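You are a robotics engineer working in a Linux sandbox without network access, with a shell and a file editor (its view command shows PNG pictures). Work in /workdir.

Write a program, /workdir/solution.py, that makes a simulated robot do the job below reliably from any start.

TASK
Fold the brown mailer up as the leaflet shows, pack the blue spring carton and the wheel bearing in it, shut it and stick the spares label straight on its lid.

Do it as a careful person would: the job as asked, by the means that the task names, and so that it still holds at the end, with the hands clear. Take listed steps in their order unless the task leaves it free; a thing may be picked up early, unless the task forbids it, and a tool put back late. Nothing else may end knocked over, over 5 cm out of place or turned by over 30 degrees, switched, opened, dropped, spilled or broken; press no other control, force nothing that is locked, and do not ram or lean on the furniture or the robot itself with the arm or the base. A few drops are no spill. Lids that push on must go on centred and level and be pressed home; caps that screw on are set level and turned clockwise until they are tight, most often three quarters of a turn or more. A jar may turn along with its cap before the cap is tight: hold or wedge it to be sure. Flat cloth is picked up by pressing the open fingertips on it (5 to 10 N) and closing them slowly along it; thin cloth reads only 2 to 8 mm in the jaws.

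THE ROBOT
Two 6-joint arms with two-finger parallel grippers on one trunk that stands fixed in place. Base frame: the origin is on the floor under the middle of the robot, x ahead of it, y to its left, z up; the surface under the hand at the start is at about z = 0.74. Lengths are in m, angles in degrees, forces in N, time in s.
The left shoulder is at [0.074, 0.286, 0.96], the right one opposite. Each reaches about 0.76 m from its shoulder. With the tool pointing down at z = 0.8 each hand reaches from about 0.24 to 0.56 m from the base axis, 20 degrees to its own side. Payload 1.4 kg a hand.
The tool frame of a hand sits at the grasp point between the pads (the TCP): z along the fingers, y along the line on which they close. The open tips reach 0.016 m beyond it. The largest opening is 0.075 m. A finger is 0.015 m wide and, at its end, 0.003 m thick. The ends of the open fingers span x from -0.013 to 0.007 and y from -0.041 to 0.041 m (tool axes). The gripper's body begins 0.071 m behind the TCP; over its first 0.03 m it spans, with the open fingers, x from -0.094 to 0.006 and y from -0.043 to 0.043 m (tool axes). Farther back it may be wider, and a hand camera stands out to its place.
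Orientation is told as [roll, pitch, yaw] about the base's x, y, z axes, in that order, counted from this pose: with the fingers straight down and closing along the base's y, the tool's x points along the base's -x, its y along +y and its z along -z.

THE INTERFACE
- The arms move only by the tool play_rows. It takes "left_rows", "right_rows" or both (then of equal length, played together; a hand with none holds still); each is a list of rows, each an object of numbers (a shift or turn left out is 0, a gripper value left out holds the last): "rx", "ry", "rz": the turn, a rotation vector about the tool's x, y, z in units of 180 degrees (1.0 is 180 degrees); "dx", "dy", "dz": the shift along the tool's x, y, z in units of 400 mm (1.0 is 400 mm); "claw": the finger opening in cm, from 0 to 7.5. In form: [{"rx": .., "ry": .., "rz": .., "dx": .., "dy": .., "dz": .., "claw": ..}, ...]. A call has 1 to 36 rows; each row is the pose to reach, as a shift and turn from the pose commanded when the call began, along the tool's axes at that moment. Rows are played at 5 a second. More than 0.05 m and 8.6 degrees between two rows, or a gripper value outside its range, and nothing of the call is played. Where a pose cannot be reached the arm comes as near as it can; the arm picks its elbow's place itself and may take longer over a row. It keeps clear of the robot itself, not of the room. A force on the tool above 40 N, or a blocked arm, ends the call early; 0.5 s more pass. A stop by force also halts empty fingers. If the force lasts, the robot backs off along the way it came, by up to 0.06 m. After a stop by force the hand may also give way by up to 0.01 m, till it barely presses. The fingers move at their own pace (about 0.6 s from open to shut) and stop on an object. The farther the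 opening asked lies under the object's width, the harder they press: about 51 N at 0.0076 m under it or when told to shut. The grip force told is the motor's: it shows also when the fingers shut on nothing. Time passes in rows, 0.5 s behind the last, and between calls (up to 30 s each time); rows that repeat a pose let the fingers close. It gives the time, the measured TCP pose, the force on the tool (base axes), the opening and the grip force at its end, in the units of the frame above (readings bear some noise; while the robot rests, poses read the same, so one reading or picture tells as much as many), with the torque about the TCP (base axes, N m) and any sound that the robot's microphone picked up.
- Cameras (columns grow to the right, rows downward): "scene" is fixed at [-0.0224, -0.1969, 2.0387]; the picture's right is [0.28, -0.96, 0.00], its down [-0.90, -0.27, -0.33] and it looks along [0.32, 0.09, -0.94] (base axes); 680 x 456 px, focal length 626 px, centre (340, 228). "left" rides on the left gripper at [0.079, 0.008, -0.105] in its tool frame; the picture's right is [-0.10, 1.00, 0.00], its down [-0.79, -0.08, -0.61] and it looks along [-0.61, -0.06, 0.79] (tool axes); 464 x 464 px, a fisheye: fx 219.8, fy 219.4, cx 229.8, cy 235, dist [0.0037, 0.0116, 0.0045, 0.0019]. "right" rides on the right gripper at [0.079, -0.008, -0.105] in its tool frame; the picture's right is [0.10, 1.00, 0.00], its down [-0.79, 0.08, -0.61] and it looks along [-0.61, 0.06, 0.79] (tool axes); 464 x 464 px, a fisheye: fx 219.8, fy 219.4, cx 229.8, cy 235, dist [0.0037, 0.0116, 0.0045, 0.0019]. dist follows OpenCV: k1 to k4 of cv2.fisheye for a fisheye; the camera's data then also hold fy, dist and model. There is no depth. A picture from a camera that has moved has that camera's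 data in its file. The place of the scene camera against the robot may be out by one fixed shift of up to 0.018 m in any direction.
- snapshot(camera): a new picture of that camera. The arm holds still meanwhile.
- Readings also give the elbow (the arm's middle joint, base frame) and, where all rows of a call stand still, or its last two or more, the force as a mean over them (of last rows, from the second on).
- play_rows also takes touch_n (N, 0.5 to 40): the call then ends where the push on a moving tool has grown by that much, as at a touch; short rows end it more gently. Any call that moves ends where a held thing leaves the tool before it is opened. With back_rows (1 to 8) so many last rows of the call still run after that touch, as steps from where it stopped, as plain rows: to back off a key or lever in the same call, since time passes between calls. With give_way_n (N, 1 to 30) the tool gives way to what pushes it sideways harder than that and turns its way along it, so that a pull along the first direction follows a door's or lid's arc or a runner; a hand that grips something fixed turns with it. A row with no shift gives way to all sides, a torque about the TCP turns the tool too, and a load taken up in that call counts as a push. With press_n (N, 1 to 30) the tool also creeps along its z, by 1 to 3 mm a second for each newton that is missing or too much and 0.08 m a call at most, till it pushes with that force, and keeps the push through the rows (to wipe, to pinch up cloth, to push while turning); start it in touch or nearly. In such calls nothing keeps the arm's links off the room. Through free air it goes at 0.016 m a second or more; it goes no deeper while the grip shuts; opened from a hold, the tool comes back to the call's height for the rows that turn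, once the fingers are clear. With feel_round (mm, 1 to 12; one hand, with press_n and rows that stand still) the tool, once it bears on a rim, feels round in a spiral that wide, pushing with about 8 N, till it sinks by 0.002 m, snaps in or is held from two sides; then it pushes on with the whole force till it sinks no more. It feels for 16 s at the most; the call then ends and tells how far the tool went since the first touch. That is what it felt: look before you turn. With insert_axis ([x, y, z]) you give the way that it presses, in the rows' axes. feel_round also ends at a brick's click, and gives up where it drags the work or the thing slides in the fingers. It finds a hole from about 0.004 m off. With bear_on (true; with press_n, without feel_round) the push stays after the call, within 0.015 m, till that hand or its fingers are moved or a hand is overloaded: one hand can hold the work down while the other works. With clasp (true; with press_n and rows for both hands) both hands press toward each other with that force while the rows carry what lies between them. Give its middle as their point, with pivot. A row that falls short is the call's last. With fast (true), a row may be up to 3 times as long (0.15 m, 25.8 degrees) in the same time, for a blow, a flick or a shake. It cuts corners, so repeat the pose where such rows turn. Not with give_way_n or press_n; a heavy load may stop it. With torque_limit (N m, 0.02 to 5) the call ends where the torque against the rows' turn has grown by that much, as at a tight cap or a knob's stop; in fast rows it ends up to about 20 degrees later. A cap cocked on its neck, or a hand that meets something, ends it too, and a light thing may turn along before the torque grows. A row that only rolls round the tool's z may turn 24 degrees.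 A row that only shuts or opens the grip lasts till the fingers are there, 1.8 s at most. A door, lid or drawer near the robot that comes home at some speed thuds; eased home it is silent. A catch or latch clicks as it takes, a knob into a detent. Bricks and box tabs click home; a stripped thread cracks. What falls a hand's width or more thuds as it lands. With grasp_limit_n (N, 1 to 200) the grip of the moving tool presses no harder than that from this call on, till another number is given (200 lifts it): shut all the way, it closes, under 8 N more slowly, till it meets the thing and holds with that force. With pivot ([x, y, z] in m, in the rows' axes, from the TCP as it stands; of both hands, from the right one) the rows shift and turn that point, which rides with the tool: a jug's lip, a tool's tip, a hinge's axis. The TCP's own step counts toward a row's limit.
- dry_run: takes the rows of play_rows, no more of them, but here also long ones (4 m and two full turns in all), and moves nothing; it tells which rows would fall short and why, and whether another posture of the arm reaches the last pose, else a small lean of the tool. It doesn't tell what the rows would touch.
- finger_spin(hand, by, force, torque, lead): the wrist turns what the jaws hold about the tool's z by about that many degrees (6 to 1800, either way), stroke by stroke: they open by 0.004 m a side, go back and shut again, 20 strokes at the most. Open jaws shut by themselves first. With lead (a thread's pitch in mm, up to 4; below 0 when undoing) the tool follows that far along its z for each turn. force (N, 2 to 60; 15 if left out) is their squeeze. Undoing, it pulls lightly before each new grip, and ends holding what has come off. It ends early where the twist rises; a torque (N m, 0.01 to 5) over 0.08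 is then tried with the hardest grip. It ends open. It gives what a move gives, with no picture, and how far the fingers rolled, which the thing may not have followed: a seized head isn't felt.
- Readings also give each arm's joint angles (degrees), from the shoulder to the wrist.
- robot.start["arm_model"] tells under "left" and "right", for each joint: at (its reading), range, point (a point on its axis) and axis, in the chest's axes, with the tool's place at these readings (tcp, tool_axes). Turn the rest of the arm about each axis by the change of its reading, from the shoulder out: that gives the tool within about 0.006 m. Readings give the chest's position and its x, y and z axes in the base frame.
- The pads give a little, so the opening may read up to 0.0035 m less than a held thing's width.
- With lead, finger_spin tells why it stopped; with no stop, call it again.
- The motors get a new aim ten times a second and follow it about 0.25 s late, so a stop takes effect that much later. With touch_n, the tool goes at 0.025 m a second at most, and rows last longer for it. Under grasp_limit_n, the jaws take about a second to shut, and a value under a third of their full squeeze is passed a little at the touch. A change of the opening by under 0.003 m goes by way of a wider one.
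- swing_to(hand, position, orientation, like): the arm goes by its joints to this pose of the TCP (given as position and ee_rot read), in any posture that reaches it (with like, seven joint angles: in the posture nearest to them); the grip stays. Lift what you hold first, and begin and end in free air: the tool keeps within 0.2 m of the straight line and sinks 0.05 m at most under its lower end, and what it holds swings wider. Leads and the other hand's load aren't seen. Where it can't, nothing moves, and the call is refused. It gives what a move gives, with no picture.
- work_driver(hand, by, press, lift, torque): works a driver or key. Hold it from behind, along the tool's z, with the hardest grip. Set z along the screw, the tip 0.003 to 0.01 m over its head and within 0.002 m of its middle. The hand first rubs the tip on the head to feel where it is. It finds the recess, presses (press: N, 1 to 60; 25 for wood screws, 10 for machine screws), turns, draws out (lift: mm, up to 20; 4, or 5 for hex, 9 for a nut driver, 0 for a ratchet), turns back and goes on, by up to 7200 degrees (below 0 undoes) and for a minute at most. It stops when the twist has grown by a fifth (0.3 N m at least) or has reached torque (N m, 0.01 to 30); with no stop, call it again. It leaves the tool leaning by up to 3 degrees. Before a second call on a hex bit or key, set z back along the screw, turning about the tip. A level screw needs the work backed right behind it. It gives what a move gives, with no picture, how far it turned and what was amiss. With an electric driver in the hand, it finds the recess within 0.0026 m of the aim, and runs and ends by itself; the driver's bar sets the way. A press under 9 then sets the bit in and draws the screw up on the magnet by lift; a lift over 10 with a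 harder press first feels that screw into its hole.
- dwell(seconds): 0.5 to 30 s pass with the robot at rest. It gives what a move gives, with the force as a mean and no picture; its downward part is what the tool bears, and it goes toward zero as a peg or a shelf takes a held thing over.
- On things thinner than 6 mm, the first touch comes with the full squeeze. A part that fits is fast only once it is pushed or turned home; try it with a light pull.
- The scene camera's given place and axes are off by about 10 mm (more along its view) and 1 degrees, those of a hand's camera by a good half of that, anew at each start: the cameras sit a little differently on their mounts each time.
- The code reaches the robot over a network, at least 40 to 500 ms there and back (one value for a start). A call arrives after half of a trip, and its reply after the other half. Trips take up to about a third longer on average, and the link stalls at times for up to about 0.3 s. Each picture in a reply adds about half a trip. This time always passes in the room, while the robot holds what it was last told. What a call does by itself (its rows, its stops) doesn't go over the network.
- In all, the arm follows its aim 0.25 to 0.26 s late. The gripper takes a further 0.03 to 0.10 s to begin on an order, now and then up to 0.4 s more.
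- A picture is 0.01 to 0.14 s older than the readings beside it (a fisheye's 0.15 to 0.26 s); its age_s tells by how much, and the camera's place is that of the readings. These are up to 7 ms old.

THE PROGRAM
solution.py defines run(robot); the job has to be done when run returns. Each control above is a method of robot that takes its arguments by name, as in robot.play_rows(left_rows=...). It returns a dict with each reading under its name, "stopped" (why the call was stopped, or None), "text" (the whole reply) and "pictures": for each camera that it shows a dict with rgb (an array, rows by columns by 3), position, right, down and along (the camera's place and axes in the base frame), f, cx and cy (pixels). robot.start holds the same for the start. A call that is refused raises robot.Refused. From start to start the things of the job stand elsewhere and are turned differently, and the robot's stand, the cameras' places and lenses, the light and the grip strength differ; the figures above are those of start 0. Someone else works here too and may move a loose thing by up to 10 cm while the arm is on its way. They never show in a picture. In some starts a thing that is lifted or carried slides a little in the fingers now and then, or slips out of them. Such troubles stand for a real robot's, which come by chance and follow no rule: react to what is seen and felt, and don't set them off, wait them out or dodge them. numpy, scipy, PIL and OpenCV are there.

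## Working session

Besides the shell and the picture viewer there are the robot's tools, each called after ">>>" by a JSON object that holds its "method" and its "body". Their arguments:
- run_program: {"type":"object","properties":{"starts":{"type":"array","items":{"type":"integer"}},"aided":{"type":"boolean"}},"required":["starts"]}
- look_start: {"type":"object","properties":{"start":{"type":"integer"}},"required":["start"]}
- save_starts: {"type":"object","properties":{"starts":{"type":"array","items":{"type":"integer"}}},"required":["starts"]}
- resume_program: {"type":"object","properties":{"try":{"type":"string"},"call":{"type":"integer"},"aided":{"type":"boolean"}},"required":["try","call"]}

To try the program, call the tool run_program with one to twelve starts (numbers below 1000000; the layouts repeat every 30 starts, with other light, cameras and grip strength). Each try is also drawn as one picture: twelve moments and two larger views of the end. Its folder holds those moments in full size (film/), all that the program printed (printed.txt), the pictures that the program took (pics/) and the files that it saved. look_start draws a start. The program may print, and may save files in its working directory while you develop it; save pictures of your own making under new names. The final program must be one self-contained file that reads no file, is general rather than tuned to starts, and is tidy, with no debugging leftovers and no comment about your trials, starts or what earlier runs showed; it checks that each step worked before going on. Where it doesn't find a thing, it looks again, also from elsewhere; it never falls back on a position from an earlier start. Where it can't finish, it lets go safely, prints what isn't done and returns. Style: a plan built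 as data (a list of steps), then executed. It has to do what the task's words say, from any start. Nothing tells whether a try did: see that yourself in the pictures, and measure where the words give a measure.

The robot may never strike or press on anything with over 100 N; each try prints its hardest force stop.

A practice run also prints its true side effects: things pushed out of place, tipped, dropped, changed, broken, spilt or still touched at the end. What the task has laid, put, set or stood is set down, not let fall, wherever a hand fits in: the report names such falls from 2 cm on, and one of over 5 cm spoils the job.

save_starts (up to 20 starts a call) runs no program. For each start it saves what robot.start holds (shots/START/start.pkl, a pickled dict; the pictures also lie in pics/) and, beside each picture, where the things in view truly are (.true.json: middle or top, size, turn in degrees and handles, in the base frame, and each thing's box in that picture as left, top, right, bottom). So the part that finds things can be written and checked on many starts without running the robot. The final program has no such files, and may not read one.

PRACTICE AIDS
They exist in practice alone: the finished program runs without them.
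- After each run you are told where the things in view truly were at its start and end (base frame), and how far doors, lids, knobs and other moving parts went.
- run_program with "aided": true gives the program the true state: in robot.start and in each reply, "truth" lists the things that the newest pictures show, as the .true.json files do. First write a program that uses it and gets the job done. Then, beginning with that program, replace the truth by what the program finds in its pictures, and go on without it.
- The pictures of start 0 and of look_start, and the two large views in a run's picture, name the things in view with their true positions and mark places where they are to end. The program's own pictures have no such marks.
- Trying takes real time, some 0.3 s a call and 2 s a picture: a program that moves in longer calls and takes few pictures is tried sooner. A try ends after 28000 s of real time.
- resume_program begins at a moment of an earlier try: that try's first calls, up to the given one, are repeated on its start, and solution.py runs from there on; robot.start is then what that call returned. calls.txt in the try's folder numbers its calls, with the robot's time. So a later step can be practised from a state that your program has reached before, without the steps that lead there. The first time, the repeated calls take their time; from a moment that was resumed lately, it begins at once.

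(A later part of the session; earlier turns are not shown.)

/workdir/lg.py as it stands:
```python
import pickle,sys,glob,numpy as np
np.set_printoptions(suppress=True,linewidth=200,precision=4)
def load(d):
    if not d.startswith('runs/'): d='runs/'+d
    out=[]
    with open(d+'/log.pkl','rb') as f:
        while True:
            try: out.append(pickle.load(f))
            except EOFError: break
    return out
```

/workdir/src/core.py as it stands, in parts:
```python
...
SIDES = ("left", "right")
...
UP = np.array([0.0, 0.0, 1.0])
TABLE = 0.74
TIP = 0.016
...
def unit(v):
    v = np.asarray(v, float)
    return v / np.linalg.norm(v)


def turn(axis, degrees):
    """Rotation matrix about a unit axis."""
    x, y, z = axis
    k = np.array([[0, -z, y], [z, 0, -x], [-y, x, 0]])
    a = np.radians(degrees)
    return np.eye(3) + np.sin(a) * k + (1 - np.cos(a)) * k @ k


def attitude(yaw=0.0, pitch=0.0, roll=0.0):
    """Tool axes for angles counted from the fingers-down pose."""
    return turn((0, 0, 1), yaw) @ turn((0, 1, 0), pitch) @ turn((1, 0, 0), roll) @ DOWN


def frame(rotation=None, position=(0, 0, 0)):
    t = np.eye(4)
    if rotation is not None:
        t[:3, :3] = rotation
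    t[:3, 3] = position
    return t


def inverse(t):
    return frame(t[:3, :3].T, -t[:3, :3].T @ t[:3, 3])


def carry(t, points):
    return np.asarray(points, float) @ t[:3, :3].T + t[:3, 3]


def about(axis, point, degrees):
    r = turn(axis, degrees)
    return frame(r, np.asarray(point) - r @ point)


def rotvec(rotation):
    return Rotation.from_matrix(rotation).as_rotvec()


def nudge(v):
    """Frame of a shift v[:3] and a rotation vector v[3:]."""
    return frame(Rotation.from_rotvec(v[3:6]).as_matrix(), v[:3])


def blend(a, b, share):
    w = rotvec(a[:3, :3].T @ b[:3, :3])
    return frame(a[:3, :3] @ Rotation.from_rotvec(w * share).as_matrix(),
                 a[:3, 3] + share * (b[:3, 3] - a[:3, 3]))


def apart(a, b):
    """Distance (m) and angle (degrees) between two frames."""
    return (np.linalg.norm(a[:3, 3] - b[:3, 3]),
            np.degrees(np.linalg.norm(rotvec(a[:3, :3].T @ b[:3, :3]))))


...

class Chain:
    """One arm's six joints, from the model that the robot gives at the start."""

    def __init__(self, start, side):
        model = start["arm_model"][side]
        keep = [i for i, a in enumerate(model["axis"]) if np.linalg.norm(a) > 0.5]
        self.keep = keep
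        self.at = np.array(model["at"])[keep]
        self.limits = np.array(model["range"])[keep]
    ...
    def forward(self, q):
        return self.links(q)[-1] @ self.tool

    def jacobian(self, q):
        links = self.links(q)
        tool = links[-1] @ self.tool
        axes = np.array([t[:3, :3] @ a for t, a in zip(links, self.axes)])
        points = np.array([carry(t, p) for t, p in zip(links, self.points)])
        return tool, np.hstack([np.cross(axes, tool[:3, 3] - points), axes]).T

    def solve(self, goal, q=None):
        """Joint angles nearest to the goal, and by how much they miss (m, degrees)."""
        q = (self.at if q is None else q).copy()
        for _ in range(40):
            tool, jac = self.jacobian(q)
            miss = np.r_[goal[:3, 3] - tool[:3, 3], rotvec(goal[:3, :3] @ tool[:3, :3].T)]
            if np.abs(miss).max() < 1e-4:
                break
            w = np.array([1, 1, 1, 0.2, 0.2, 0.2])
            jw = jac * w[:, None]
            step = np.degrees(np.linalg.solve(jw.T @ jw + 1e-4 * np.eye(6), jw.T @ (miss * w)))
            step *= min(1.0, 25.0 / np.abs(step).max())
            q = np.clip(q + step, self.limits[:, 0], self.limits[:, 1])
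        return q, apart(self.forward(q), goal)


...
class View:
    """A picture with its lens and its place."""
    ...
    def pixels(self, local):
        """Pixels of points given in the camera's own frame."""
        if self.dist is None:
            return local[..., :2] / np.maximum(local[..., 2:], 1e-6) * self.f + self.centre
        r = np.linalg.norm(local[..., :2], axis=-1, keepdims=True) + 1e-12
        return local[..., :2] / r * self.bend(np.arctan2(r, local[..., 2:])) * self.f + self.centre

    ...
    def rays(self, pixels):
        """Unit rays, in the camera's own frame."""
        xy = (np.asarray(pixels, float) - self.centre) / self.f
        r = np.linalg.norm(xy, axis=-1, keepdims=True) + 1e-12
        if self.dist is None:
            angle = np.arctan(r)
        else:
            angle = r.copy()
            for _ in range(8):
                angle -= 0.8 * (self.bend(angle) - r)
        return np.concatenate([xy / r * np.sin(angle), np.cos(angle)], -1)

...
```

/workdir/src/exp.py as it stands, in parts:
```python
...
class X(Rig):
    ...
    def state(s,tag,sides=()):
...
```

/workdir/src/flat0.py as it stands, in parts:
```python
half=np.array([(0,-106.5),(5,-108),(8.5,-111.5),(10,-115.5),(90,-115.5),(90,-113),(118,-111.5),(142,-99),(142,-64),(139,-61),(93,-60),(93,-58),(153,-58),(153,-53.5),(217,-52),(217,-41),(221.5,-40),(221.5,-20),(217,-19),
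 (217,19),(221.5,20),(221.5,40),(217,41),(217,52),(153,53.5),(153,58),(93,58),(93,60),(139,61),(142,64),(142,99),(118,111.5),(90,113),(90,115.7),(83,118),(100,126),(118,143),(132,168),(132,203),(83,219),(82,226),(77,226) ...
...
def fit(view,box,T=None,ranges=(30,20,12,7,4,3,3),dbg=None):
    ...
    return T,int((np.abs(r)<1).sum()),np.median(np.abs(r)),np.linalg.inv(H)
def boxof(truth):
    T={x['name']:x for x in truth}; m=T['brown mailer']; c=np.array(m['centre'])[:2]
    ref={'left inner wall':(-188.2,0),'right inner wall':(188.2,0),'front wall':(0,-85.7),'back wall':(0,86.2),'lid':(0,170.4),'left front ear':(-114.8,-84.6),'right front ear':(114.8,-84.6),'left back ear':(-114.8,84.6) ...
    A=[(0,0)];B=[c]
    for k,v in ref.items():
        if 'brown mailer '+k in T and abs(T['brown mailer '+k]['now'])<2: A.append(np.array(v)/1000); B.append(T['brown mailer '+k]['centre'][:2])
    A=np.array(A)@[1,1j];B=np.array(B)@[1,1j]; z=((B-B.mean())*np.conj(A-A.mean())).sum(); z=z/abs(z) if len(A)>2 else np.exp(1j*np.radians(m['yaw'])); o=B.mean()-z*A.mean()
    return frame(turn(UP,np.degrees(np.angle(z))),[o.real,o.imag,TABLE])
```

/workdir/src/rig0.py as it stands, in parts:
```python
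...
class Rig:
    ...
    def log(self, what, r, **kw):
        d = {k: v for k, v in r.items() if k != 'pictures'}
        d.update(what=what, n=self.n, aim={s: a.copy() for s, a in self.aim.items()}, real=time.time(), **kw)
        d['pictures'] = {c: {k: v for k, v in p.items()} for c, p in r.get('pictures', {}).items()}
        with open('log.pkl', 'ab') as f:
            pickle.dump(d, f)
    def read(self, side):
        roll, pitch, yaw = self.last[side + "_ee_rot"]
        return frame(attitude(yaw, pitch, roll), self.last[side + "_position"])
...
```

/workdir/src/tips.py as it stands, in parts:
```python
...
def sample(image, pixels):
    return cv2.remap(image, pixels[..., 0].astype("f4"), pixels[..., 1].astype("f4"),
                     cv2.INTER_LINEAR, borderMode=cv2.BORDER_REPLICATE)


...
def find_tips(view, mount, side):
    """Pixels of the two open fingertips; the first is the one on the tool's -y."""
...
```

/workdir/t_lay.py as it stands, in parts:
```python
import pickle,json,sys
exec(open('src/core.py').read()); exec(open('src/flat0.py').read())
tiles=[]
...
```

View /workdir/v/a.png

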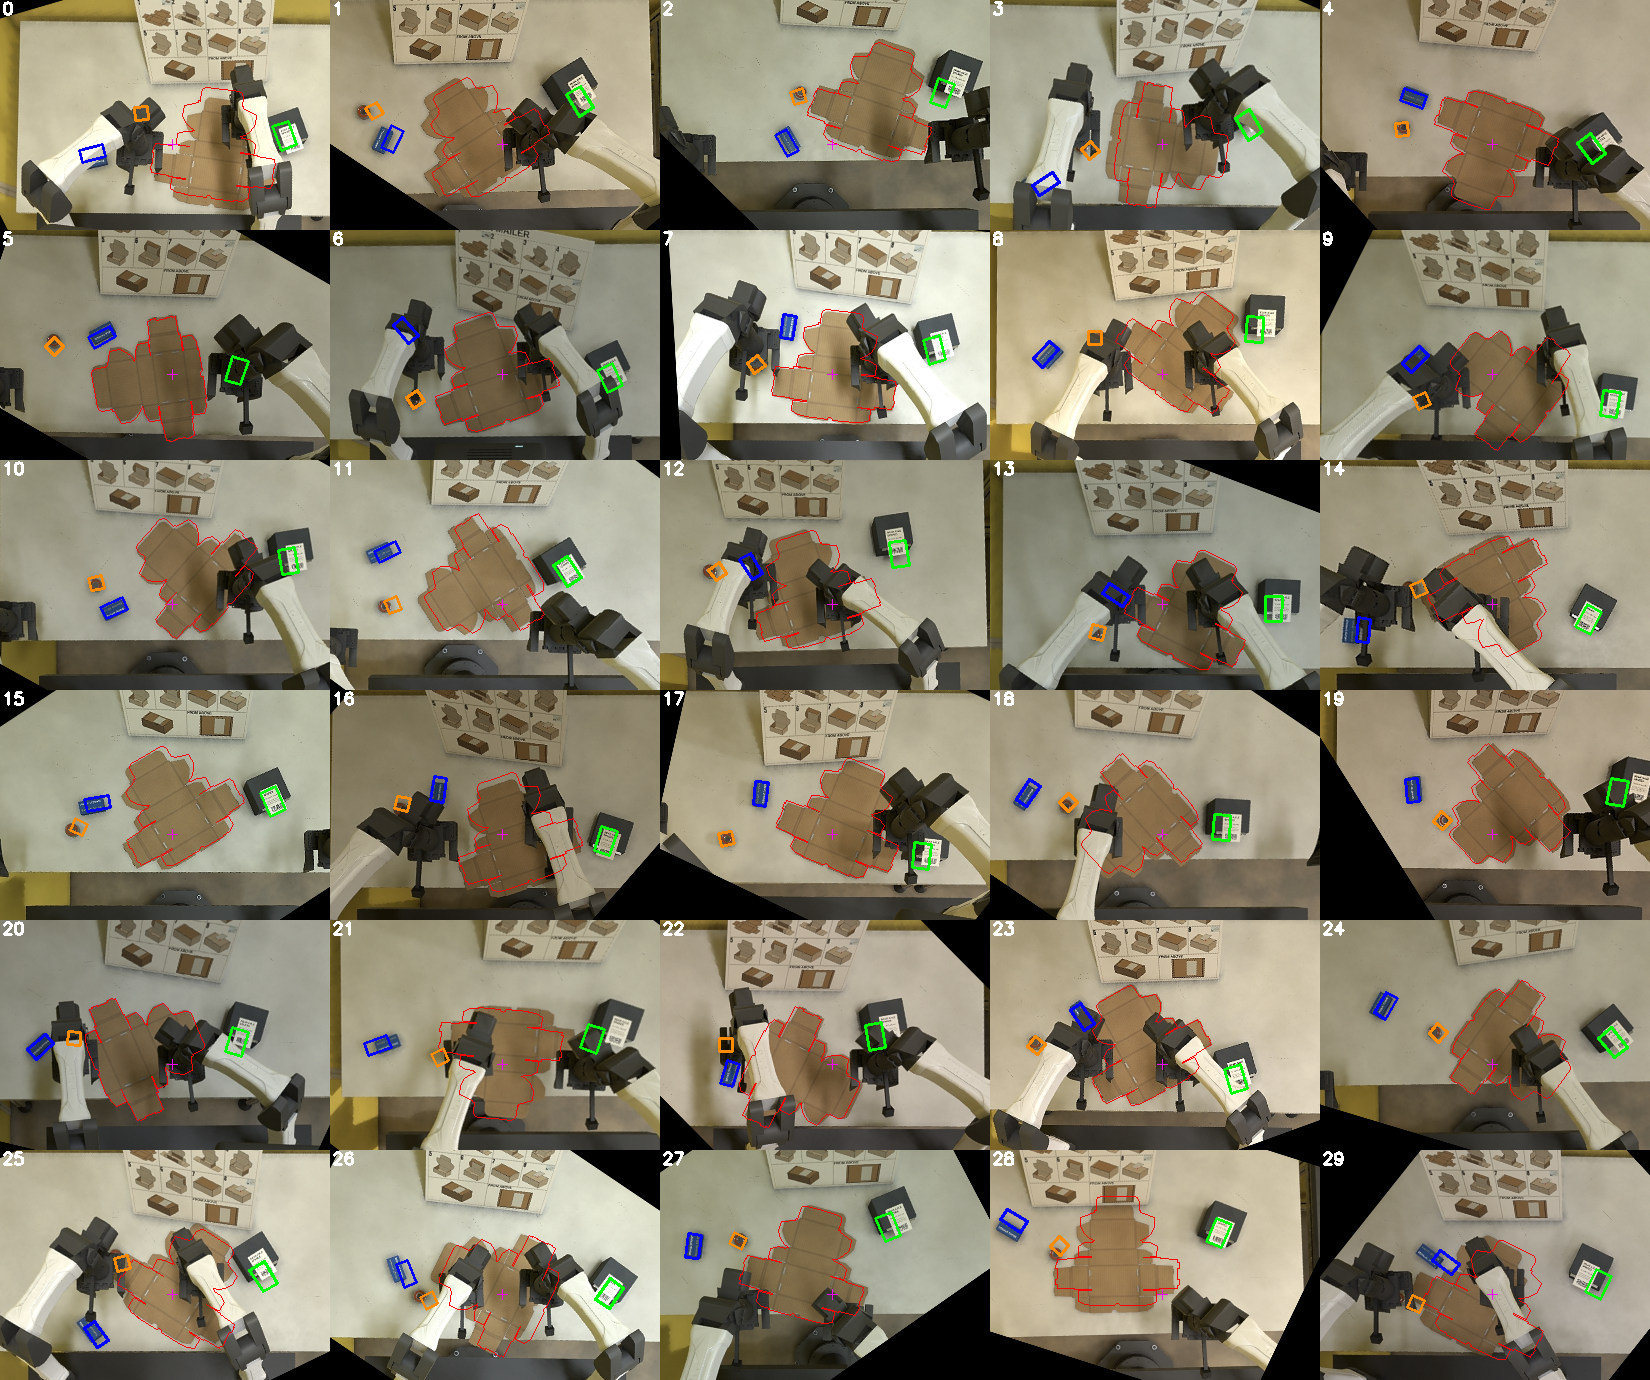

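```bash
cd /workdir
cat t_cal2.py; python - <<'E'
from lg import *
L=load('007_start17'); st=L[0]; print(st['arm_model']['left']); print([k for k in st])
E
```

```text
import sys; sys.path.insert(0,'src')
from core import *
from lg import *
from scipy.optimize import least_squares
res=pickle.load(open('v/cal.pkl','rb'))
def grav(ch,q):
    links=ch.links(q); P=[carry(t,p) for t,p in zip(links,ch.points)]; A=[t[:3,:3]@a for t,a in zip(links,ch.axes)]
    tool=links[-1]@ch.tool
    coms=[(1,1.47,(P[1]+P[2])/2),(2,0.98,(P[2]+P[3])/2),(3,0.47,(P[3]+P[4])/2),(4,0.4,P[5]),(5,0.55,carry(tool,[-0.04,0,-0.085]))]
    return np.array([sum(np.cross(c-P[j],[0,0,-9.81*m])@A[j] for k,m,c in coms if k>=j) for j in range(6)])
for run,D in res.items():
  L=load(run)
  for s in SIDES:
    ch=Chain(L[0],s); E=[d for d in D if d['side']==s and d['n']>100 and not d['tag'].startswith('press')]
    Q=np.array([d['q'][ch.keep] for d in E]); G=np.array([grav(ch,q) for q in Q])
    def pred(x,d,q,g):
        dq=x[:6]+x[12:18]*g; m=inverse(d['tool'])@d['view'].pose
        tool=nudge(x[18:24])@ch.forward(q+dq)@inverse(ch.forward(q))@d['tool']
        return tool,tool@m@nudge(x[6:12])
    def r(x,pri,raw=False):
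        o=[]
        for d,q,g in zip(E,Q,G):
            tool,c=pred(x,d,q,g); tt=d['T']@inverse(c)@tool
            o.append(np.r_[(tt[:3,3]-tool[:3,3])*1000,np.degrees(rotvec(tt[:3,:3]@tool[:3,:3].T))*4])
        if raw: return np.array(o)
        return np.r_[np.ravel(o),x/pri]
    for name,pri in (('off',np.r_[[3]*6,[.004]*3,[.01]*3,[1e-6]*6,[1e-6]*6]),('sag',np.r_[[3]*6,[.004]*3,[.01]*3,[1]*6,[1e-6]*6]),('base',np.r_[[3]*6,[.004]*3,[.01]*3,[1]*6,[.01]*6])):
        f=least_squares(r,np.zeros(24),args=(pri,),x_scale=pri); e=r(f.x,pri,True); x=f.x
        print(run[4:],s[0],name,len(E),'rms',np.sqrt((e**2).mean(0)).round(1),'dq',x[:6].round(1),'m',(x[6:9]*1000).round(1),np.degrees(x[9:12]).round(1),'sag',x[13:17].round(2))
{'at': [-41.25, 24.47, 0.0, 80.41, 74.6, 91.08, -41.08], 'range': [[-148.0, 173.0], [-88.0, 118.0], [0.0, 0.0], [2.0, 175.0], [-88.0, 88.0], [2.0, 178.0], [-118.0, 118.0]], 'point': [[0.06, 0.3, -0.0409], [0.0751, 0.3132, 0.0], [0.0751, 0.3132, 0.0], [0.1573, 0.3853, 0.2403], [0.3469, 0.5515, 0.2354], [0.3771, 0.578, 0.1617], [0.3472, 0.5527, 0.1261]], 'axis': [[0.0, 0.0, -1.0], [-0.6593, 0.7519, 0.0], [0.0, 0.0, 0.0], [-0.6593, 0.7519, 0.0], [-0.6593, 0.7519, 0.0], [0.7519, 0.6593, 0.0091], [0.0055, -0.0201, 0.9998]], 'slides': [False, False, False, False, False, False, False], 'tcp': [0.3025, 0.5552, -0.0047], 'tool_axes': [[-1.0, -0.003, 0.0055], [-0.0028, 0.9998, 0.0202], [-0.0055, 0.0201, -0.9998]]}
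['stopped', 'text', 't', 'left_position', 'left_ee_rot', 'left_contact_force', 'left_wrist_torque', 'left_finger_gap', 'left_gripper_force', 'left_joint angles', 'left_elbow', 'right_position', 'right_ee_rot', 'right_contact_force', 'right_wrist_torque', 'right_finger_gap', 'right_gripper_force', 'right_joint angles', 'right_elbow', 'chest position', 'chest axes', 'truth', 'arm_model', 'what', 'n', 'aim', 'real', 'pictures']
```

```bash
cd /workdir && python - <<'E'
import pickle
exec(open('src/core.py').read())
def nominal(side):
    g=1 if side=='left' else -1
    u,_,v=np.linalg.svd(np.array([[-0.0977*g,-0.7858,-0.6107],[0.9952,-0.077*g,-0.06*g],[0,-0.6136,0.7896]]))
    return frame(u@v,[0.0792,0.0078*g,-0.1049])
E=[]
for k in range(30):
    st=pickle.load(open(f'shots/{k}/start.pkl','rb'))
    for s in SIDES:
        r,p,y=st[s+'_ee_rot']; T=frame(attitude(y,p,r),st[s+'_position'])
        d=inverse(nominal(s))@inverse(T)@View(st['pictures'][s]).pose
        ch=Chain(st,s); F=inverse(T)@ch.forward(np.array(st[s+'_joint angles'])[ch.keep])
        E.append(np.r_[d[:3,3]*1000,np.degrees(rotvec(d[:3,:3])),F[:3,3]*1000,np.degrees(rotvec(F[:3,:3]))])
E=np.array(E); print(E.mean(0).round(2),'\n',E.std(0).round(2))
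from lg import *
import glob
for run in sorted(glob.glob('runs/00[47]_*'))[:8]:
    L=load(run)
    for s in SIDES[:1]:
        ch=Chain(L[0],s); A=[]; qp=None
        for r in L[1:]:
            if r['what']!='play': continue
            if r['stopped'] or any('reach' in k for k in r): break
            roll,pitch,yaw=r[s+'_ee_rot']; rd=frame(attitude(yaw,pitch,roll),r[s+'_position'])
            q,_=ch.solve(rd,np.array(r[s+'_joint angles'])[ch.keep]); qa,m=ch.solve(r['aim'][s],q)
            if qp is not None and rd[2,3]>0.775 and np.abs(qa-q).max()<2.5: A.append(np.r_[qa-q,qa-qp])
            qp=qa
        A=np.array(A)
        if len(A)<8: continue
        o=[]
        for j in range(6):
            k=np.abs(A[:,6+j])>1.5; M=np.c_[np.ones(k.sum()),np.sign(A[k,6+j])]; c=np.linalg.lstsq(M,A[k,j],rcond=None)[0]
            o.append('%.2f%+.2fs~%.2f'%(*c,np.std(A[k,j]-M@c)))
        print(run[5:],len(A),*o)
E
```

```text
[-0.04  0.02  0.    0.11  0.    0.    0.    0.03  0.03  0.01  0.01  0.  ] 
 [0.6  0.57 0.55 0.05 0.06 0.05 0.19 0.19 0.27 0.05 0.05 0.04]
004_start12 12 0.13+0.16s~0.32 -0.01+0.42s~0.32 0.07+0.17s~0.63 -0.18+0.07s~0.45 0.09+0.27s~0.20 0.22+0.16s~0.40
004_start16 9 -0.00+0.02s~0.10 -0.13+0.36s~0.18 0.03+0.14s~0.17 0.00+0.06s~0.20 -0.06+0.32s~0.08 -0.05+0.12s~0.15
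004_start6 9 -0.07+0.07s~0.18 -0.02+0.28s~0.23 -0.00+0.06s~0.26 -0.02+0.12s~0.26 0.06+0.22s~0.10 -0.12+0.13s~0.21
004_start7 9 0.03+0.27s~0.16 -0.19+0.53s~0.24 0.12+0.23s~0.28 -0.05+0.12s~0.15 0.09+0.16s~0.07 0.08+0.35s~0.18
007_start17 15 0.06+0.06s~0.03 -0.15+0.15s~0.26 -0.29+0.12s~0.21 -0.01+0.39s~0.42 0.13+0.24s~0.00 0.01+0.16s~0.10
```

```bash
cd /workdir && cat > src/mailer.py <<'E'


# -------------------------------------------------------------- the mailer

CARD = 0.003


def both_halves(half):
    return half + [(-x, y) for x, y in half[::-1]]


def die_line():
    """Each panel of the blank: parent, a point on its crease, the way it runs, outline (mm).

    The mailer's own frame: x to its right, y toward its lid, z up from under its floor.
    """
    panels = {
        "floor": (None, (0, 0), (0, 1), both_halves([(93.3, -56.5), (93.3, 56.5)])),
        "front wall": ("floor", (0, -56.5), (0, -1), both_halves(
            [(3, -106.5), (8, -110.5), (10, -115.5), (90, -115.5), (90, -56.5)])),
        "back wall": ("floor", (0, 56.5), (0, 1), both_halves([(90, 56.5), (90, 115.7)])),
        "lid": ("back wall", (0, 115.7), (0, 1), both_halves([(82, 115.7), (82, 225)])),
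        "tuck flap": ("lid", (0, 225), (0, 1), both_halves([(77, 225), (77, 260), (72, 273), (60, 279)])),
    }
    ear = [(90, 60), (139, 61), (142, 64), (142, 99), (118, 111.5), (90, 113)]
    inner = [(159.2, 53.4), (217, 52), (217, 41), (221.5, 40), (221.5, 20), (217, 19)]
    sides = {
        "front ear": ("front wall", (90, -85), [(x, -y) for x, y in ear]),
        "back ear": ("back wall", (90, 85), ear),
        "outer wall": ("floor", (93.3, 0), [(93.3, -58), (152.4, -58), (152.4, 58), (93.3, 58)]),
        "wall top": ("outer wall", (152.4, 0), [(152.4, -53.5), (159.2, -53.4), (159.2, 53.4), (152.4, 53.5)]),
        "inner wall": ("wall top", (159.2, 0), inner + [(x, -y) for x, y in inner[::-1]]),
        "lid wing": ("lid", (82, 170), [(82, 118), (100, 126), (118, 143), (132, 168), (132, 203), (82, 219)]),
    }
    for side, sign in (("left", -1), ("right", 1)):
        for name, (parent, (x, y), outline) in sides.items():
            parent = f"{side} {parent}" if parent in sides else parent
            panels[f"{side} {name}"] = (parent, (sign * x, y), (sign, 0), [(sign * a, b) for a, b in outline])
    return panels


class Blank:
    """The mailer as panels on creases, with points along the panels' edges."""

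    def __init__(self):
        panels = die_line()
        self.names = list(panels)
        self.index = {name: k for k, name in enumerate(self.names)}
        self.parents = [self.index.get(p[0]) for p in panels.values()]
        self.pivots = np.array([(*p[1], 1.5) for p in panels.values()]) / 1000
        self.runs = np.array([(*p[2], 0.0) for p in panels.values()])
        self.axes = np.cross(self.runs, UP)
        self.outlines = [np.array(p[3], float) / 1000 for p in panels.values()]
        self.moved_by = np.eye(len(panels), dtype=bool)
        for k, parent in enumerate(self.parents):
            if parent is not None:
                self.moved_by[k] |= self.moved_by[parent]
        self.chart = np.full((1201, 1201), -1, np.int32)
        for k, outline in enumerate(self.outlines):
            cv2.fillPoly(self.chart, [np.round(outline * 2000 + 600).astype(np.int32)], k)
        edges = [(k, *e) for k, outline in enumerate(self.outlines) for e in self.along(outline)]
        self.owner = np.array([e[0] for e in edges])
        self.points = np.array([e[1] for e in edges])
        self.normals = np.array([e[2] for e in edges])
        self.neighbour = self.panel_at(self.points + 0.0008 * self.normals)

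    @staticmethod
    def along(outline, step=0.005):
        after = np.roll(outline, -1, 0)
        sense = np.sign((outline[:, 0] * after[:, 1] - outline[:, 1] * after[:, 0]).sum())
        for a, b in zip(outline, after):
            count = int(np.linalg.norm(b - a) / step)
            way = unit(b - a)
            for k in range(count if count > 1 else 0):
                yield (*(a + (b - a) * (k + 0.5) / count), 0.0), (sense * way[1], -sense * way[0], 0.0)

    def panel_at(self, flat):
        cell = np.clip(np.round(flat[..., :2] * 2000 + 600), 0, 1200).astype(int)
        return self.chart[cell[..., 1], cell[..., 0]]

    def frames(self, pose, folds):
        """For each panel, the frame that takes its place in the flat blank to where it is."""
        out = [pose]
        for k in range(1, len(self.names)):
            out.append(out[self.parents[k]] @ about(self.axes[k], self.pivots[k], folds[k]))
        return np.array(out)

    def hits(self, frames, eye, rays):
        """The first panel that each ray meets (-1 for none), and how far off."""
        first, depth = np.full(len(rays), -1), np.full(len(rays), np.inf)
        for k, placed in enumerate(frames):
            origin, ways = carry(inverse(placed), eye), rays @ placed[:3, :3]
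            for level in (0.0, CARD / 2, CARD):
                t = (level - origin[2]) / (ways[:, 2] + 1e-12)
                met = (t > 0) & (t < depth) & (self.panel_at(origin + ways * t[:, None]) == k)
                first[met], depth[met] = k, t[met]
        return first, depth


BLANK = Blank()
E
cat > src/world.py <<'E'


# --------------------------------------------------- what is known, and how well

STIFFNESS = np.array([80.0, 80.0, 80.0, 10.0, 10.0, 10.0])
OFFSET, SAG, BASE, MOUNT, DRIFT = slice(0, 6), slice(6, 12), slice(12, 18), slice(18, 24), slice(24, 30)
ARM_SPREAD = np.r_[[2.5] * 6, 0.01, 0.1, 0.1, 0.3, 0.3, 0.01, [0.002] * 3, [0.004] * 3,
                   [0.005] * 3, [0.012] * 3, [0.0008] * 3, [0.004] * 3]
ARM_SAG = np.array([0.0, 0.08, 0.08, 0.4, 0.4, 0.0])
PART = {"left": np.arange(0, 30), "right": np.arange(30, 60), "scene": np.arange(60, 66),
        "box": np.arange(66, 72), "folds": np.arange(72, 72 + len(BLANK.names))}


def twist(before, after):
    """The small motion from one frame to another, as shift and turn about the origin."""
    spin = after[:3, :3] @ before[:3, :3].T - np.eye(3)
    w = np.array([spin[2, 1] - spin[1, 2], spin[0, 2] - spin[2, 0], spin[1, 0] - spin[0, 1]]) / 2
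    return np.r_[after[:3, 3] - before[:3, 3] - np.cross(w, before[:3, 3]), w]


class World:
    """One Kalman filter over the arms' errors, the cameras' places and the mailer's shape."""

    def __init__(self, start):
        self.chains = {s: Chain(start, s) for s in SIDES}
        self.mounts = {s: inverse(tool_reading(start, s)) @ View(start["pictures"][s]).pose for s in SIDES}
        self.last_seen = {s: self.chains[s].at.copy() for s in SIDES}
        spread = np.r_[ARM_SPREAD, ARM_SPREAD, [0.012] * 3, [0.02] * 3, [1e-4] * 6, [0.1] * len(BLANK.names)]
        self.x = np.zeros(len(spread))
        self.cov = np.diag(spread ** 2)
        for side in SIDES:
            self.x[PART[side][SAG]] = ARM_SAG

    def box(self, x=None):
        v = (self.x if x is None else x)[PART["box"]]
        return frame(turn(UP, v[5]) @ turn((0, 1, 0), v[4]) @ turn((1, 0, 0), v[3]), v[:3] + TABLE * UP)

    def panels(self, x=None):
        return BLANK.frames(self.box(x), (self.x if x is None else x)[PART["folds"]])

    def fold(self, name):
        return self.x[PART["folds"][BLANK.index[name]]]

    def forget(self, entries, values, spreads):
        self.x[entries] = values
        self.cov[entries, :] = self.cov[:, entries] = 0.0
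        self.cov[entries, entries] = np.square(spreads)

    def put_box(self, x, y, yaw, shift=0.005, spin=2.0):
        self.forget(PART["box"], (x, y, 0, 0, 0, yaw), (shift, shift, 0.0007, 0.3, 0.3, spin))

    def put_fold(self, name, angle, spread):
        self.forget(PART["folds"][[BLANK.index[name]]], angle, spread)

    def joint_error(self, side, q, v):
        return v[OFFSET] + v[SAG] * self.chains[side].weight_torque(q)

    def nearness(self, side, q):
        return 0.9 * np.exp(-np.square(q - self.last_seen[side]).sum() / (2 * 25.0 ** 2))

    def true_tool(self, side, q, x=None, fresh=False):
        """Where the tool truly is at these joint readings."""
        v = (self.x if x is None else x)[PART[side]]
        drift = v[DRIFT] * (1.0 if fresh else self.nearness(side, q))
        return nudge(v[BASE]) @ self.chains[side].forward(q + self.joint_error(side, q, v)) @ nudge(drift)

    def readings_for(self, side, goal, q):
        """Joint readings at which the tool truly is at the goal, and the miss (m, degrees)."""
        v = self.x[PART[side]]
        for _ in range(2):
            aim = inverse(nudge(v[BASE])) @ goal @ inverse(nudge(v[DRIFT] * self.nearness(side, q)))
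            error = self.joint_error(side, q, v)
            q, miss = self.chains[side].solve(aim, q, error)
        return q, miss

    def mount(self, side, x):
        v = x[PART[side]][MOUNT]
        return frame(None, v[:3]) @ self.mounts[side] @ nudge(np.r_[0, 0, 0, v[3:]])

    def camera(self, shot, x=None):
        x = self.x if x is None else x
        if shot.camera == "scene":
            return shot.given @ nudge(x[PART["scene"]])
        return self.true_tool(shot.camera, shot.joints, x, True) @ self.mount(shot.camera, x)

    def arrive(self, shot):
        """Let the part of an arm's error that belongs to one posture fade with the way since."""
        if shot.camera in SIDES:
            keep, entries = self.nearness(shot.camera, shot.joints), PART[shot.camera][DRIFT]
            self.x[entries] *= keep
            self.cov[entries, :] *= keep
            self.cov[:, entries] *= keep
            self.cov[entries, entries] += (1 - keep ** 2) * ARM_SPREAD[DRIFT] ** 2
            self.last_seen[shot.camera] = shot.joints

    def twists(self, shot, x):
        """For each panel, how it moves against the camera with each entry of the state."""
        out = np.zeros((len(BLANK.names), 6, len(x)))
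        camera, box, panels = self.camera(shot, x), self.box(x), self.panels(x)
        for k in np.r_[PART[shot.camera], PART["box"]]:
            y = x.copy()
            y[k] += 1e-5
            moved = twist(box, self.box(y)) if k in PART["box"] else -twist(camera, self.camera(shot, y))
            out[:, :, k] = moved / 1e-5
        for k in range(1, len(panels)):
            axis = panels[k][:3, :3] @ BLANK.axes[k] * np.radians(1)
            out[BLANK.moved_by[:, k], :, PART["folds"][k]] = np.r_[
                np.cross(carry(panels[k], BLANK.pivots[k]), axis), axis]
        return out

    def posterior(self, jac, weights):
        return np.linalg.solve(np.eye(len(self.x)) + self.cov @ (jac.T * weights) @ jac, self.cov)

    def absorb(self, x, cov):
        self.x, self.cov = x, (cov + cov.T) / 2

    def see_fingertips(self, shot):
        """Fix a hand camera's place on its mount from the open fingertips in its picture."""
        side = shot.camera
        found, quality, corners = find_tips(shot, self.mount(side, self.x), side)
        if quality < 0.15:
            return False

        def expected(x):
            return shot.pixels(carry(inverse(self.mount(side, x)), corners)).ravel()

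        x = self.x.copy()
        for _ in range(3):
            jac = np.zeros((4, len(x)))
            for k in PART[side][MOUNT]:
                jac[:, k] = (expected(x + 1e-5 * np.eye(len(x))[k]) - expected(x)) / 1e-5
            weights = np.full(4, 0.3 ** -2)
            cov = self.posterior(jac, weights)
            x = self.x + cov @ (jac.T * weights) @ (found.ravel() - expected(x) + jac @ (x - self.x))
        self.absorb(x, cov)
        return True
E
python - <<'E'
s=open('/workdir/src/core.py').read()
s=s.replace('''    def solve(self, goal, q=None):
        """Joint angles nearest to the goal, and by how much they miss (m, degrees)."""
        q = (self.at if q is None else q).copy()
        for _ in range(40):
            tool, jac = self.jacobian(q)''','''    def weight_torque(self, q):
        """The torque of the arm's own weight about each joint (N m)."""
        links = self.links(q)
        points = np.array([carry(t, p) for t, p in zip(links, self.points)])
        axes = np.array([t[:3, :3] @ a for t, a in zip(links, self.axes)])
        centres = np.array([points[0], *(points[1:4] + points[2:5]) / 2, points[5],
                            carry(links[-1] @ self.tool, (-0.04, 0, -0.085))])
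        masses = np.array([0.0, 1.47, 0.98, 0.47, 0.4, 0.55])
        moments = np.cumsum((centres * masses[:, None])[::-1], 0)[::-1]
        levers = moments - points * np.cumsum(masses[::-1])[::-1, None]
        return -9.81 * (levers[:, 1] * axes[:, 0] - levers[:, 0] * axes[:, 1])

    def solve(self, goal, q=None, error=0.0):
        """Joint angles nearest to the goal, and by how much they miss (m, degrees)."""
        q = (self.at if q is None else q).copy()
        for _ in range(40):
            tool, jac = self.jacobian(q + error)''')
s=s.replace("return q, apart(self.forward(q), goal)","return q, apart(self.forward(q + error), goal)")
s=s.replace('''class Chain:''','''def tool_reading(reply, side):
    roll, pitch, yaw = reply[side + "_ee_rot"]
    return frame(attitude(yaw, pitch, roll), reply[side + "_position"])


class Chain:''')
open('/workdir/src/core.py','w').write(s)
E
python t_cal2.py | grep sag | grep -v "off\|base" | cut -c1-200
```

```text
start7 l sag 12 rms [0.9 1.4 0.6 0.6 0.6 0.8] dq [ 0.4  0.8 -0.8  1.2  1.8 -0.5] m [-1.9  3.  -0.8] [-0.3  0.3  0.3] sag [-0.   -0.1   0.41  0.08]
start7 r sag 12 rms [0.8 1.7 1.1 0.5 0.7 1.1] dq [ 0.2  1.5 -0.8  0.4  1.7 -1.7] m [ 2.2 -2.8 -1.4] [ 0.3 -0.2 -0.3] sag [-0.04 -0.01  0.2  -0.47]
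start6 l sag 12 rms [0.8 1.2 0.9 0.8 0.8 1.1] dq [ 0.  -0.2  0.3 -1.2  0.8  1.3] m [-2.5 -3.3  7.5] [-0.1 -0.2 -0. ] sag [0.   0.14 0.17 0.24]
start6 r sag 11 rms [1.  2.4 1.1 1.  0.6 1.1] dq [-0.7  2.3 -2.   3.   1.  -3.1] m [ 2.5  3.3 -8. ] [-0.1  0.1 -0.2] sag [-0.03 -0.2   0.87 -1.29]
start16 l sag 13 rms [0.9 1.4 1.6 0.7 0.9 0.8] dq [-0.3 -0.7  0.7 -0.5  0.2  0.1] m [0.1 5.3 6.6] [0.5 0.3 0.2] sag [ 0.06 -0.08  0.3   0.21]
start16 r sag 8 rms [1.6 2.3 0.9 1.5 0.4 1.4] dq [-0.8  1.3 -0.4  3.6  0.9  0.1] m [ 1.1 -0.  -0. ] [-0.5  0.7  0.5] sag [-0.02 -0.42  1.02 -1.52]
start12 l sag 12 rms [0.7 1.1 0.8 1.2 0.5 1.6] dq [-0.6  0.8 -0.3  0.9  0.7  3.2] m [ 3.8 -3.4  4.4] [ 0.1 -0.4 -0.7] sag [-0.04 -0.01  0.42 -0.74]
start12 r sag 12 rms [0.9 1.7 1.2 1.  0.6 0.8] dq [-0.5  1.  -0.7  1.9  0.6 -2. ] m [-0.3 -0.5 -7.6] [0.3 0.6 0.4] sag [-0.   -0.14  1.1  -0.53]
```

```bash
cd /workdir && sed -i 's/ARM_SAG = .*/ARM_SAG = np.array([0.0, 0.0, 0.0, 0.4, 0.0, 0.0])/; s/\[2.5\] \* 6, 0.01, 0.1, 0.1, 0.3, 0.3, 0.01/[2.0] * 6, 0.01, 0.05, 0.1, 0.3, 0.4, 0.01/' src/world.py && cat > src/sight.py <<'E'


# ------------------------------------------------- following the mailer's edges

class Shot(View):
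    """A picture, with what the edge search needs of it."""

    def __init__(self, data, camera, world, joints=None):
        super().__init__(data)
        self.camera, self.given = camera, self.pose
        if camera in SIDES:
            self.joints = world.chains[camera].solve(self.given @ inverse(world.mounts[camera]), joints)[0]
        smooth = cv2.GaussianBlur(self.rgb.astype("f4"), (0, 0), 0.7)
        self.light, self.blue = smooth.mean(-1), smooth[..., 2].copy()
        self.warmth = np.log((smooth[..., 0] + 6) / (smooth[..., 2] + 6))

    def inside(self, pixels, margin=6):
        height, width = self.light.shape
        ok = (pixels > margin).all(-1) & (pixels < np.array([width, height]) - margin).all(-1)
        return ok & (np.linalg.norm(pixels - self.centre, axis=-1) < 228 if self.dist is not None else True)


class Edges:
    """The edges of the mailer that a picture should show, for one guess of the state."""

    def __init__(self, world, shot, x):
        panels, camera = world.panels(x), world.camera(shot, x)
        eye, placed = camera[:3, 3], panels[BLANK.owner]
        axes = placed[:, :3, :3]
        local_eye = np.einsum("nji,nj->ni", axes, eye - placed[:, :3, 3])
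        cut_seen = ((local_eye - BLANK.points) * BLANK.normals).sum(1) > 0
        level = np.where((local_eye[:, 2] > CARD / 2) != cut_seen, CARD, 0.0)
        points = np.einsum("nij,nj->ni", axes, BLANK.points + level[:, None] * UP) + placed[:, :3, 3]
        ways = np.einsum("nij,nj->ni", axes, np.cross(UP, BLANK.normals))
        into = np.einsum("nij,nj->ni", axes, -0.002 * BLANK.normals + (CARD / 2 - level[:, None]) * UP)
        to_camera = inverse(camera)
        pixels = shot.pixels(carry(to_camera, points))
        slopes = np.stack([(shot.pixels(carry(to_camera, points + 1e-5 * e)) - pixels) / 1e-5 for e in np.eye(3)], -1)
        along = np.einsum("nij,nj->ni", slopes, ways)
        across = np.c_[along[:, 1], -along[:, 0]] / (np.linalg.norm(along, axis=1, keepdims=True) + 1e-9)
        across *= -np.sign((across * np.einsum("nij,nj->ni", slopes, into)).sum(1))[:, None]

        def behind(offset):
            return BLANK.hits(panels, eye, shot.rays(pixels + offset * across) @ camera[:3, :3].T)

        distance = np.linalg.norm(points - eye, axis=1)
        (own, own_depth), (near, near_depth), (far, _) = behind(-1.2), behind(1.5), behind(5.0)
        keep = shot.inside(pixels) & (carry(to_camera, points)[:, 2] > 0) & (np.linalg.norm(along, axis=1) > 120)
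        keep &= (own == BLANK.owner) & (near != BLANK.owner) & (near_depth > distance - 0.002)
        keep &= (near < 0) & (far < 0)
        self.index, self.owner = np.flatnonzero(keep), BLANK.owner[keep]
        self.pixels, self.across, self.open = pixels[keep], across[keep], near[keep] < 0
        pull = np.einsum("ni,nij->nj", across, slopes)[keep]
        self.wrench = np.c_[pull, np.cross(points[keep], pull)]

    def jacobian(self, twists):
        return np.einsum("ni,nij->nj", self.wrench, twists[self.owner])

    def search(self, shot, reach):
        """How far across each edge the picture has it (pixels), and whether it was found."""
        ticks = np.arange(-np.ceil(reach.max()) - 3, np.ceil(reach.max()) + 3.01, 0.5)
        at = self.pixels[:, None] + self.across[:, None] * ticks[:, None]
        blue, warmth, light = sample(shot.blue, at), sample(shot.warmth, at), sample(shot.light, at)
        step = blue[:, 8:-4] - blue[:, 4:-8]
        ticks = ticks[6:-6]
        score = step * (warmth[:, :-12] - warmth[:, 12:] > 0.15) * (light[:, 12:] > light[:, :-12])
        score *= (light[:, :-12] > 0.2 * light[:, 12:]) * (np.abs(ticks) <= reach[:, None])
        best = np.clip((score * np.exp(-0.5 * (ticks / reach[:, None]) ** 2)).argmax(1), 1, len(ticks) - 2)
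        rows = np.arange(len(best))
        before, peak, after = (step[rows, best + k] for k in (-1, 0, 1))
        found = (score[rows, best] > 10) & (peak >= np.maximum(before, after) - 1)
        return ticks[best] + 0.5 * np.clip(0.5 * (before - after) / (before - 2 * peak + after - 1e-6), -1, 1), found


def follow_edges(world, shot, x=None):
    """Fit the state to a picture; gives the state, its covariance, the edges and which of them fit."""
    x = world.x.copy() if x is None else x.copy()
    twists, limit = world.twists(shot, x), 30.0
    for _ in range(7):
        edges = Edges(world, shot, x)
        if len(edges.owner) < 8:
            return world.x, world.cov, edges, np.zeros(len(edges.owner), bool)
        jac = edges.jacobian(twists)
        doubt = np.sqrt(np.maximum(np.einsum("ni,ni->n", jac @ world.cov, jac), 0))
        reach = np.clip(2.5 * doubt + 2, 2.5, limit)
        offsets, found = edges.search(shot, reach)
        target, change = offsets + jac @ (x - world.x), x - world.x
        for scale in (1.0, 0.5, 0.25, 0.15, 0.15):
            weights = found / (1 + ((target - jac @ change) / np.maximum(0.7, scale * reach)) ** 2) / 1.5 ** 2
            cov = world.posterior(jac, weights)
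            change = cov @ (jac.T * weights) @ target
        x, limit = world.x + change, max(3.0, min(limit, reach.max()) * 0.6)
    edges.miss = target - jac @ change
    return x, cov, edges, found & (np.abs(edges.miss) < 1.2)
E
cat > src/rig.py <<'E'


# ---------------------------------------------------------- moving the hands

class Spot:
    """Where a hand is to be, what it pushes with there, and how far it is open."""

    def __init__(self, pose, point=(0, 0, TIP), force=(0, 0, 0), claw=None):
        self.pose, self.point, self.force, self.claw = pose, np.asarray(point, float), np.asarray(force, float), claw


class Rig:
    """The two arms and the cameras, commanded in true places."""

    def __init__(self, robot):
        self.robot, self.reply = robot, robot.start
        self.world = World(robot.start)
        self.aim = {s: tool_reading(robot.start, s) for s in SIDES}
        self.aim_joints = {s: self.joints(s) for s in SIDES}

    def joints(self, side):
        chain = self.world.chains[side]
        return chain.solve(tool_reading(self.reply, side), np.array(self.reply[side + "_joint angles"])[chain.keep])[0]

    def tool(self, side):
        return self.world.true_tool(side, self.joints(side))

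    def gap(self, side):
        return self.reply[side + "_finger_gap"]

    def command(self, side, spot, q):
        """Joint aims that put the hand on the spot, leaning into the spot's force; and the miss."""
        chain = self.world.chains[side]
        q, miss = self.world.readings_for(side, spot.pose, q)
        wrench = np.r_[spot.force, np.cross(spot.pose[:3, :3] @ spot.point, spot.force)]
        q = q + np.degrees(chain.jacobian(q)[1].T @ wrench / STIFFNESS)
        return np.clip(q, chain.limits[:, 0] + 1, chain.limits[:, 1] - 1), miss

    def rows(self, side, spots, step, swing, by_joints=False):
        """Rows through the spots, at most step (m) and swing (degrees) apart."""
        chain, pose, q, out = self.world.chains[side], self.aim[side], self.aim_joints[side], []
        for spot in spots:
            goal, miss = self.command(side, spot, q)
            self.missed(side, miss)
            end = chain.forward(goal)
            count = max(1, int(np.ceil(max(np.divide(apart(pose, end), (step, swing))))))
            while True:
                shares = np.arange(1, count + 1) / count
                poses = [chain.forward(q + s * (goal - q)) if by_joints else blend(pose, end, s) for s in shares]
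                if all(d < 0.049 and a < 8.4 for d, a in map(apart, [pose] + poses, poses)):
                    break
                count += 1
            out += [(p, spot.claw) for p in poses]
            pose, q = end, goal
        return out

    def missed(self, side, miss):
        pass

    def play(self, paths, rest=1, **options):
        """Play rows for one hand or both; tells whether all of them were reached."""
        count = max(map(len, paths.values())) + rest
        paths = {s: rows + rows[-1:] * (count - len(rows)) for s, rows in paths.items()}
        for first in range(0, count, 36):
            call = {}
            for side, rows in paths.items():
                call[side + "_rows"] = []
                for pose, claw in rows[first:first + 36]:
                    change = inverse(self.aim[side]) @ pose
                    values = (*change[:3, 3] / 0.4, *rotvec(change[:3, :3]) / np.pi)
                    row = dict(zip(("dx", "dy", "dz", "rx", "ry", "rz"), map(float, values)))
                    call[side + "_rows"].append(row if claw is None else {**row, "claw": float(claw) * 100})
            self.reply = self.robot.play_rows(**call, **options)
            whole = True
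            for side, rows in paths.items():
                short = self.reply["stopped"] or any(k.startswith(side + " hand out of reach") for k in self.reply)
                self.aim[side] = tool_reading(self.reply, side) if short else rows[first:first + 36][-1][0]
                self.aim_joints[side] = self.world.chains[side].solve(self.aim[side], self.joints(side))[0]
                whole = whole and not short
            if not whole:
                return False
        return True

    def move(self, side, spots, step=0.03, swing=7.0, rest=1, by_joints=False, **options):
        return self.play({side: self.rows(side, spots, step, swing, by_joints)}, rest, **options)

    def shoot(self, camera):
        data = self.robot.snapshot(camera=camera)["pictures"][camera]
        shot = Shot(data, camera, self.world, self.joints(camera) if camera in SIDES else None)
        self.world.arrive(shot)
        return shot
E
cat > t_ekf.py <<'E'
import sys,glob
for m in ('core','tips','mailer','world','sight'): exec(open(f'src/{m}.py').read())
from lg import load
exec(open('src/flat0.py').read().split("def boxof")[1].join(["def boxof",""]))
for run in sys.argv[1:]:
    L=load(run); w=World(L[0]); b=boxof(L[0]['truth']); w.put_box(*b[:2,3],np.degrees(np.arctan2(b[1,0],b[0,0])),0.001,0.3)
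    for s in SIDES: print(w.see_fingertips(Shot(L[0]['pictures'][s],s,w)),(w.x[PART[s][MOUNT]]*1000).round(1),end=' ')
    print(); last=L[0]; o=[]
    for r in L[1:]:
        if r['what']=='play': last=r
        if r.get('tag','').startswith('press'): break
        for c,p in r['pictures'].items():
            if c=='scene': continue
            t=time.time(); sh=Shot(p,c,w,np.array(last[c+'_joint angles'])[w.chains[c].keep]); w.arrive(sh)
            before=inverse(w.box())@w.true_tool(c,sh.joints,fresh=True)
            x,cov,e,ok=follow_edges(w,sh); w.absorb(x,cov)
            after=inverse(w.box())@w.true_tool(c,sh.joints,fresh=True)
            o.append('%s%d/%d %.2f %s'%(c[0],ok.sum(),len(ok),np.median(np.abs(e.miss[ok])) if ok.any() else 9,((after-before)[:3,3]*1000).round(0).astype(int)))
    print(*o,sep='; '); print(time.time()-t)
E
python t_ekf.py 004_start7 004_start6
```

```text
True [-3.1 -1.6 -3.7 -2.7 -4.8 23.6] True [  2.    0.1   4.3   4.    1.5 -14.7] <string>:162: RuntimeWarning: overflow encountered in multiply
<string>:161: RuntimeWarning: overflow encountered in multiply
<string>:183: RuntimeWarning: invalid value encountered in subtract
<string>:78: RuntimeWarning: invalid value encountered in cast
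Traceback (most recent call last):
  File "/workdir/t_ekf.py", line 16, in <module>
    x,cov,e,ok=follow_edges(w,sh); w.absorb(x,cov)
               ~~~~~~~~~~~~^^^^^^
  File "<string>", line 80, in follow_edges
  File "<string>", line 47, in __init__
  File "<string>", line 44, in behind
  File "<string>", line 95, in hits
  File "<string>", line 79, in panel_at
IndexError: index -9223372036854775808 is out of bounds for axis 0 with size 1201
```

```bash
cd /workdir && sed -i 's/            angle = r.copy()/            angle = np.minimum(r, 1.6)/; s/angle -= 0.8 \* (self.bend(angle) - r)/angle -= 0.8 * (self.bend(angle) - np.minimum(r, 1.6))/' src/core.py && python - <<'E'
import pickle
for m in ('core','tips','mailer','world','sight'): exec(open(f'src/{m}.py').read())
A={s:[] for s in SIDES}
for k in range(30):
    st=pickle.load(open(f'shots/{k}/start.pkl','rb')); w=World(st)
    for s in SIDES:
        sh=Shot(st['pictures'][s],s,w); f,q,c=find_tips(sh,w.mounts[s],s); w.see_fingertips(sh)
        A[s].append(np.r_[w.x[PART[s][MOUNT]]*1000,q,(f-sh.pixels(carry(inverse(w.mounts[s]),c))).ravel(),st[s+'_finger_gap']*1000])
np.set_printoptions(suppress=True,linewidth=200,precision=2)
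for s in SIDES: a=np.array(A[s]); print(np.median(a,0),'\n',a.std(0), np.sort(a[:,6])[:5]); print(np.sort(a[:,5]).round(0))
E
python t_ekf.py 004_start7 004_start6
```

```text
[-0.56  0.64 -0.01 -0.18  0.3   2.43  0.21 -0.85 -1.62 -1.73 -1.88 75.  ] 
 [3.92 2.69 4.67 2.72 2.83 7.48 0.03 4.88 5.54 4.87 5.83 0.17] [0.11 0.16 0.17 0.17 0.18]
[-15.  -8.  -8.  -5.  -5.  -3.  -2.  -2.  -1.  -0.   0.   0.   0.   1.   2.   3.   4.   4.   5.   5.   6.   6.   8.   8.   8.  10.  11.  13.  14.  24.]
[ 0.19  0.4  -1.43 -0.99  0.67  1.36  0.18 -1.05 -1.03 -1.45 -1.95 74.95] 
 [3.61 2.45 4.12 2.26 2.14 7.35 0.03 4.34 4.33 4.37 4.43 0.17] [0.15 0.16 0.16 0.16 0.16]
[-15. -11.  -8.  -8.  -6.  -5.  -4.  -4.  -3.  -3.  -3.  -2.  -2.  -1.   1.   2.   2.   3.   3.   3.   3.   5.   5.   6.   7.   9.  10.  11.  17.  17.]
True [-3.1 -1.6 -3.7 -2.7 -4.8 23.6] True [  2.    0.1   4.3   4.    1.5 -14.7] 
l236/295 0.21 [-2  0 -1]; l181/298 0.24 [-2  1 -1]; l138/193 0.25 [3 1 0]; l130/205 0.22 [ 0  2 -1]; l111/148 0.19 [-1  0 -1]; l150/276 0.26 [1 1 0]; l162/281 0.23 [0 2 1]; l149/279 0.20 [ 0 -3 -1]; l119/138 0.17 [2 0 0]; l204/272 0.15 [0 0 0]; l176/223 0.24 [ 0 -1  1]; l192/302 0.23 [-1  0  0]; l139/206 0.26 [0 0 0]
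0.09348535537719727
True [-2.6 -2.4  8.9  2.  -2.1  4.5] True [ 0.1  1.7 -8.4 -3.8  1.4  2.9] 
l253/300 0.20 [2 0 0]; l198/271 0.20 [-2  1 -2]; l142/189 0.21 [1 0 0]; l117/150 0.22 [-1  1  0]; l110/118 0.19 [-1 -1  0]; l161/236 0.26 [ 1 -1  0]; l135/253 0.34 [0 2 0]; l157/242 0.22 [ 1 -1  0]; l104/133 0.19 [1 0 1]; l209/259 0.17 [0 0 0]; l170/212 0.23 [0 0 0]; l185/248 0.23 [-1  1  0]; l145/205 0.24 [0 0 0]
0.1029958724975586
```

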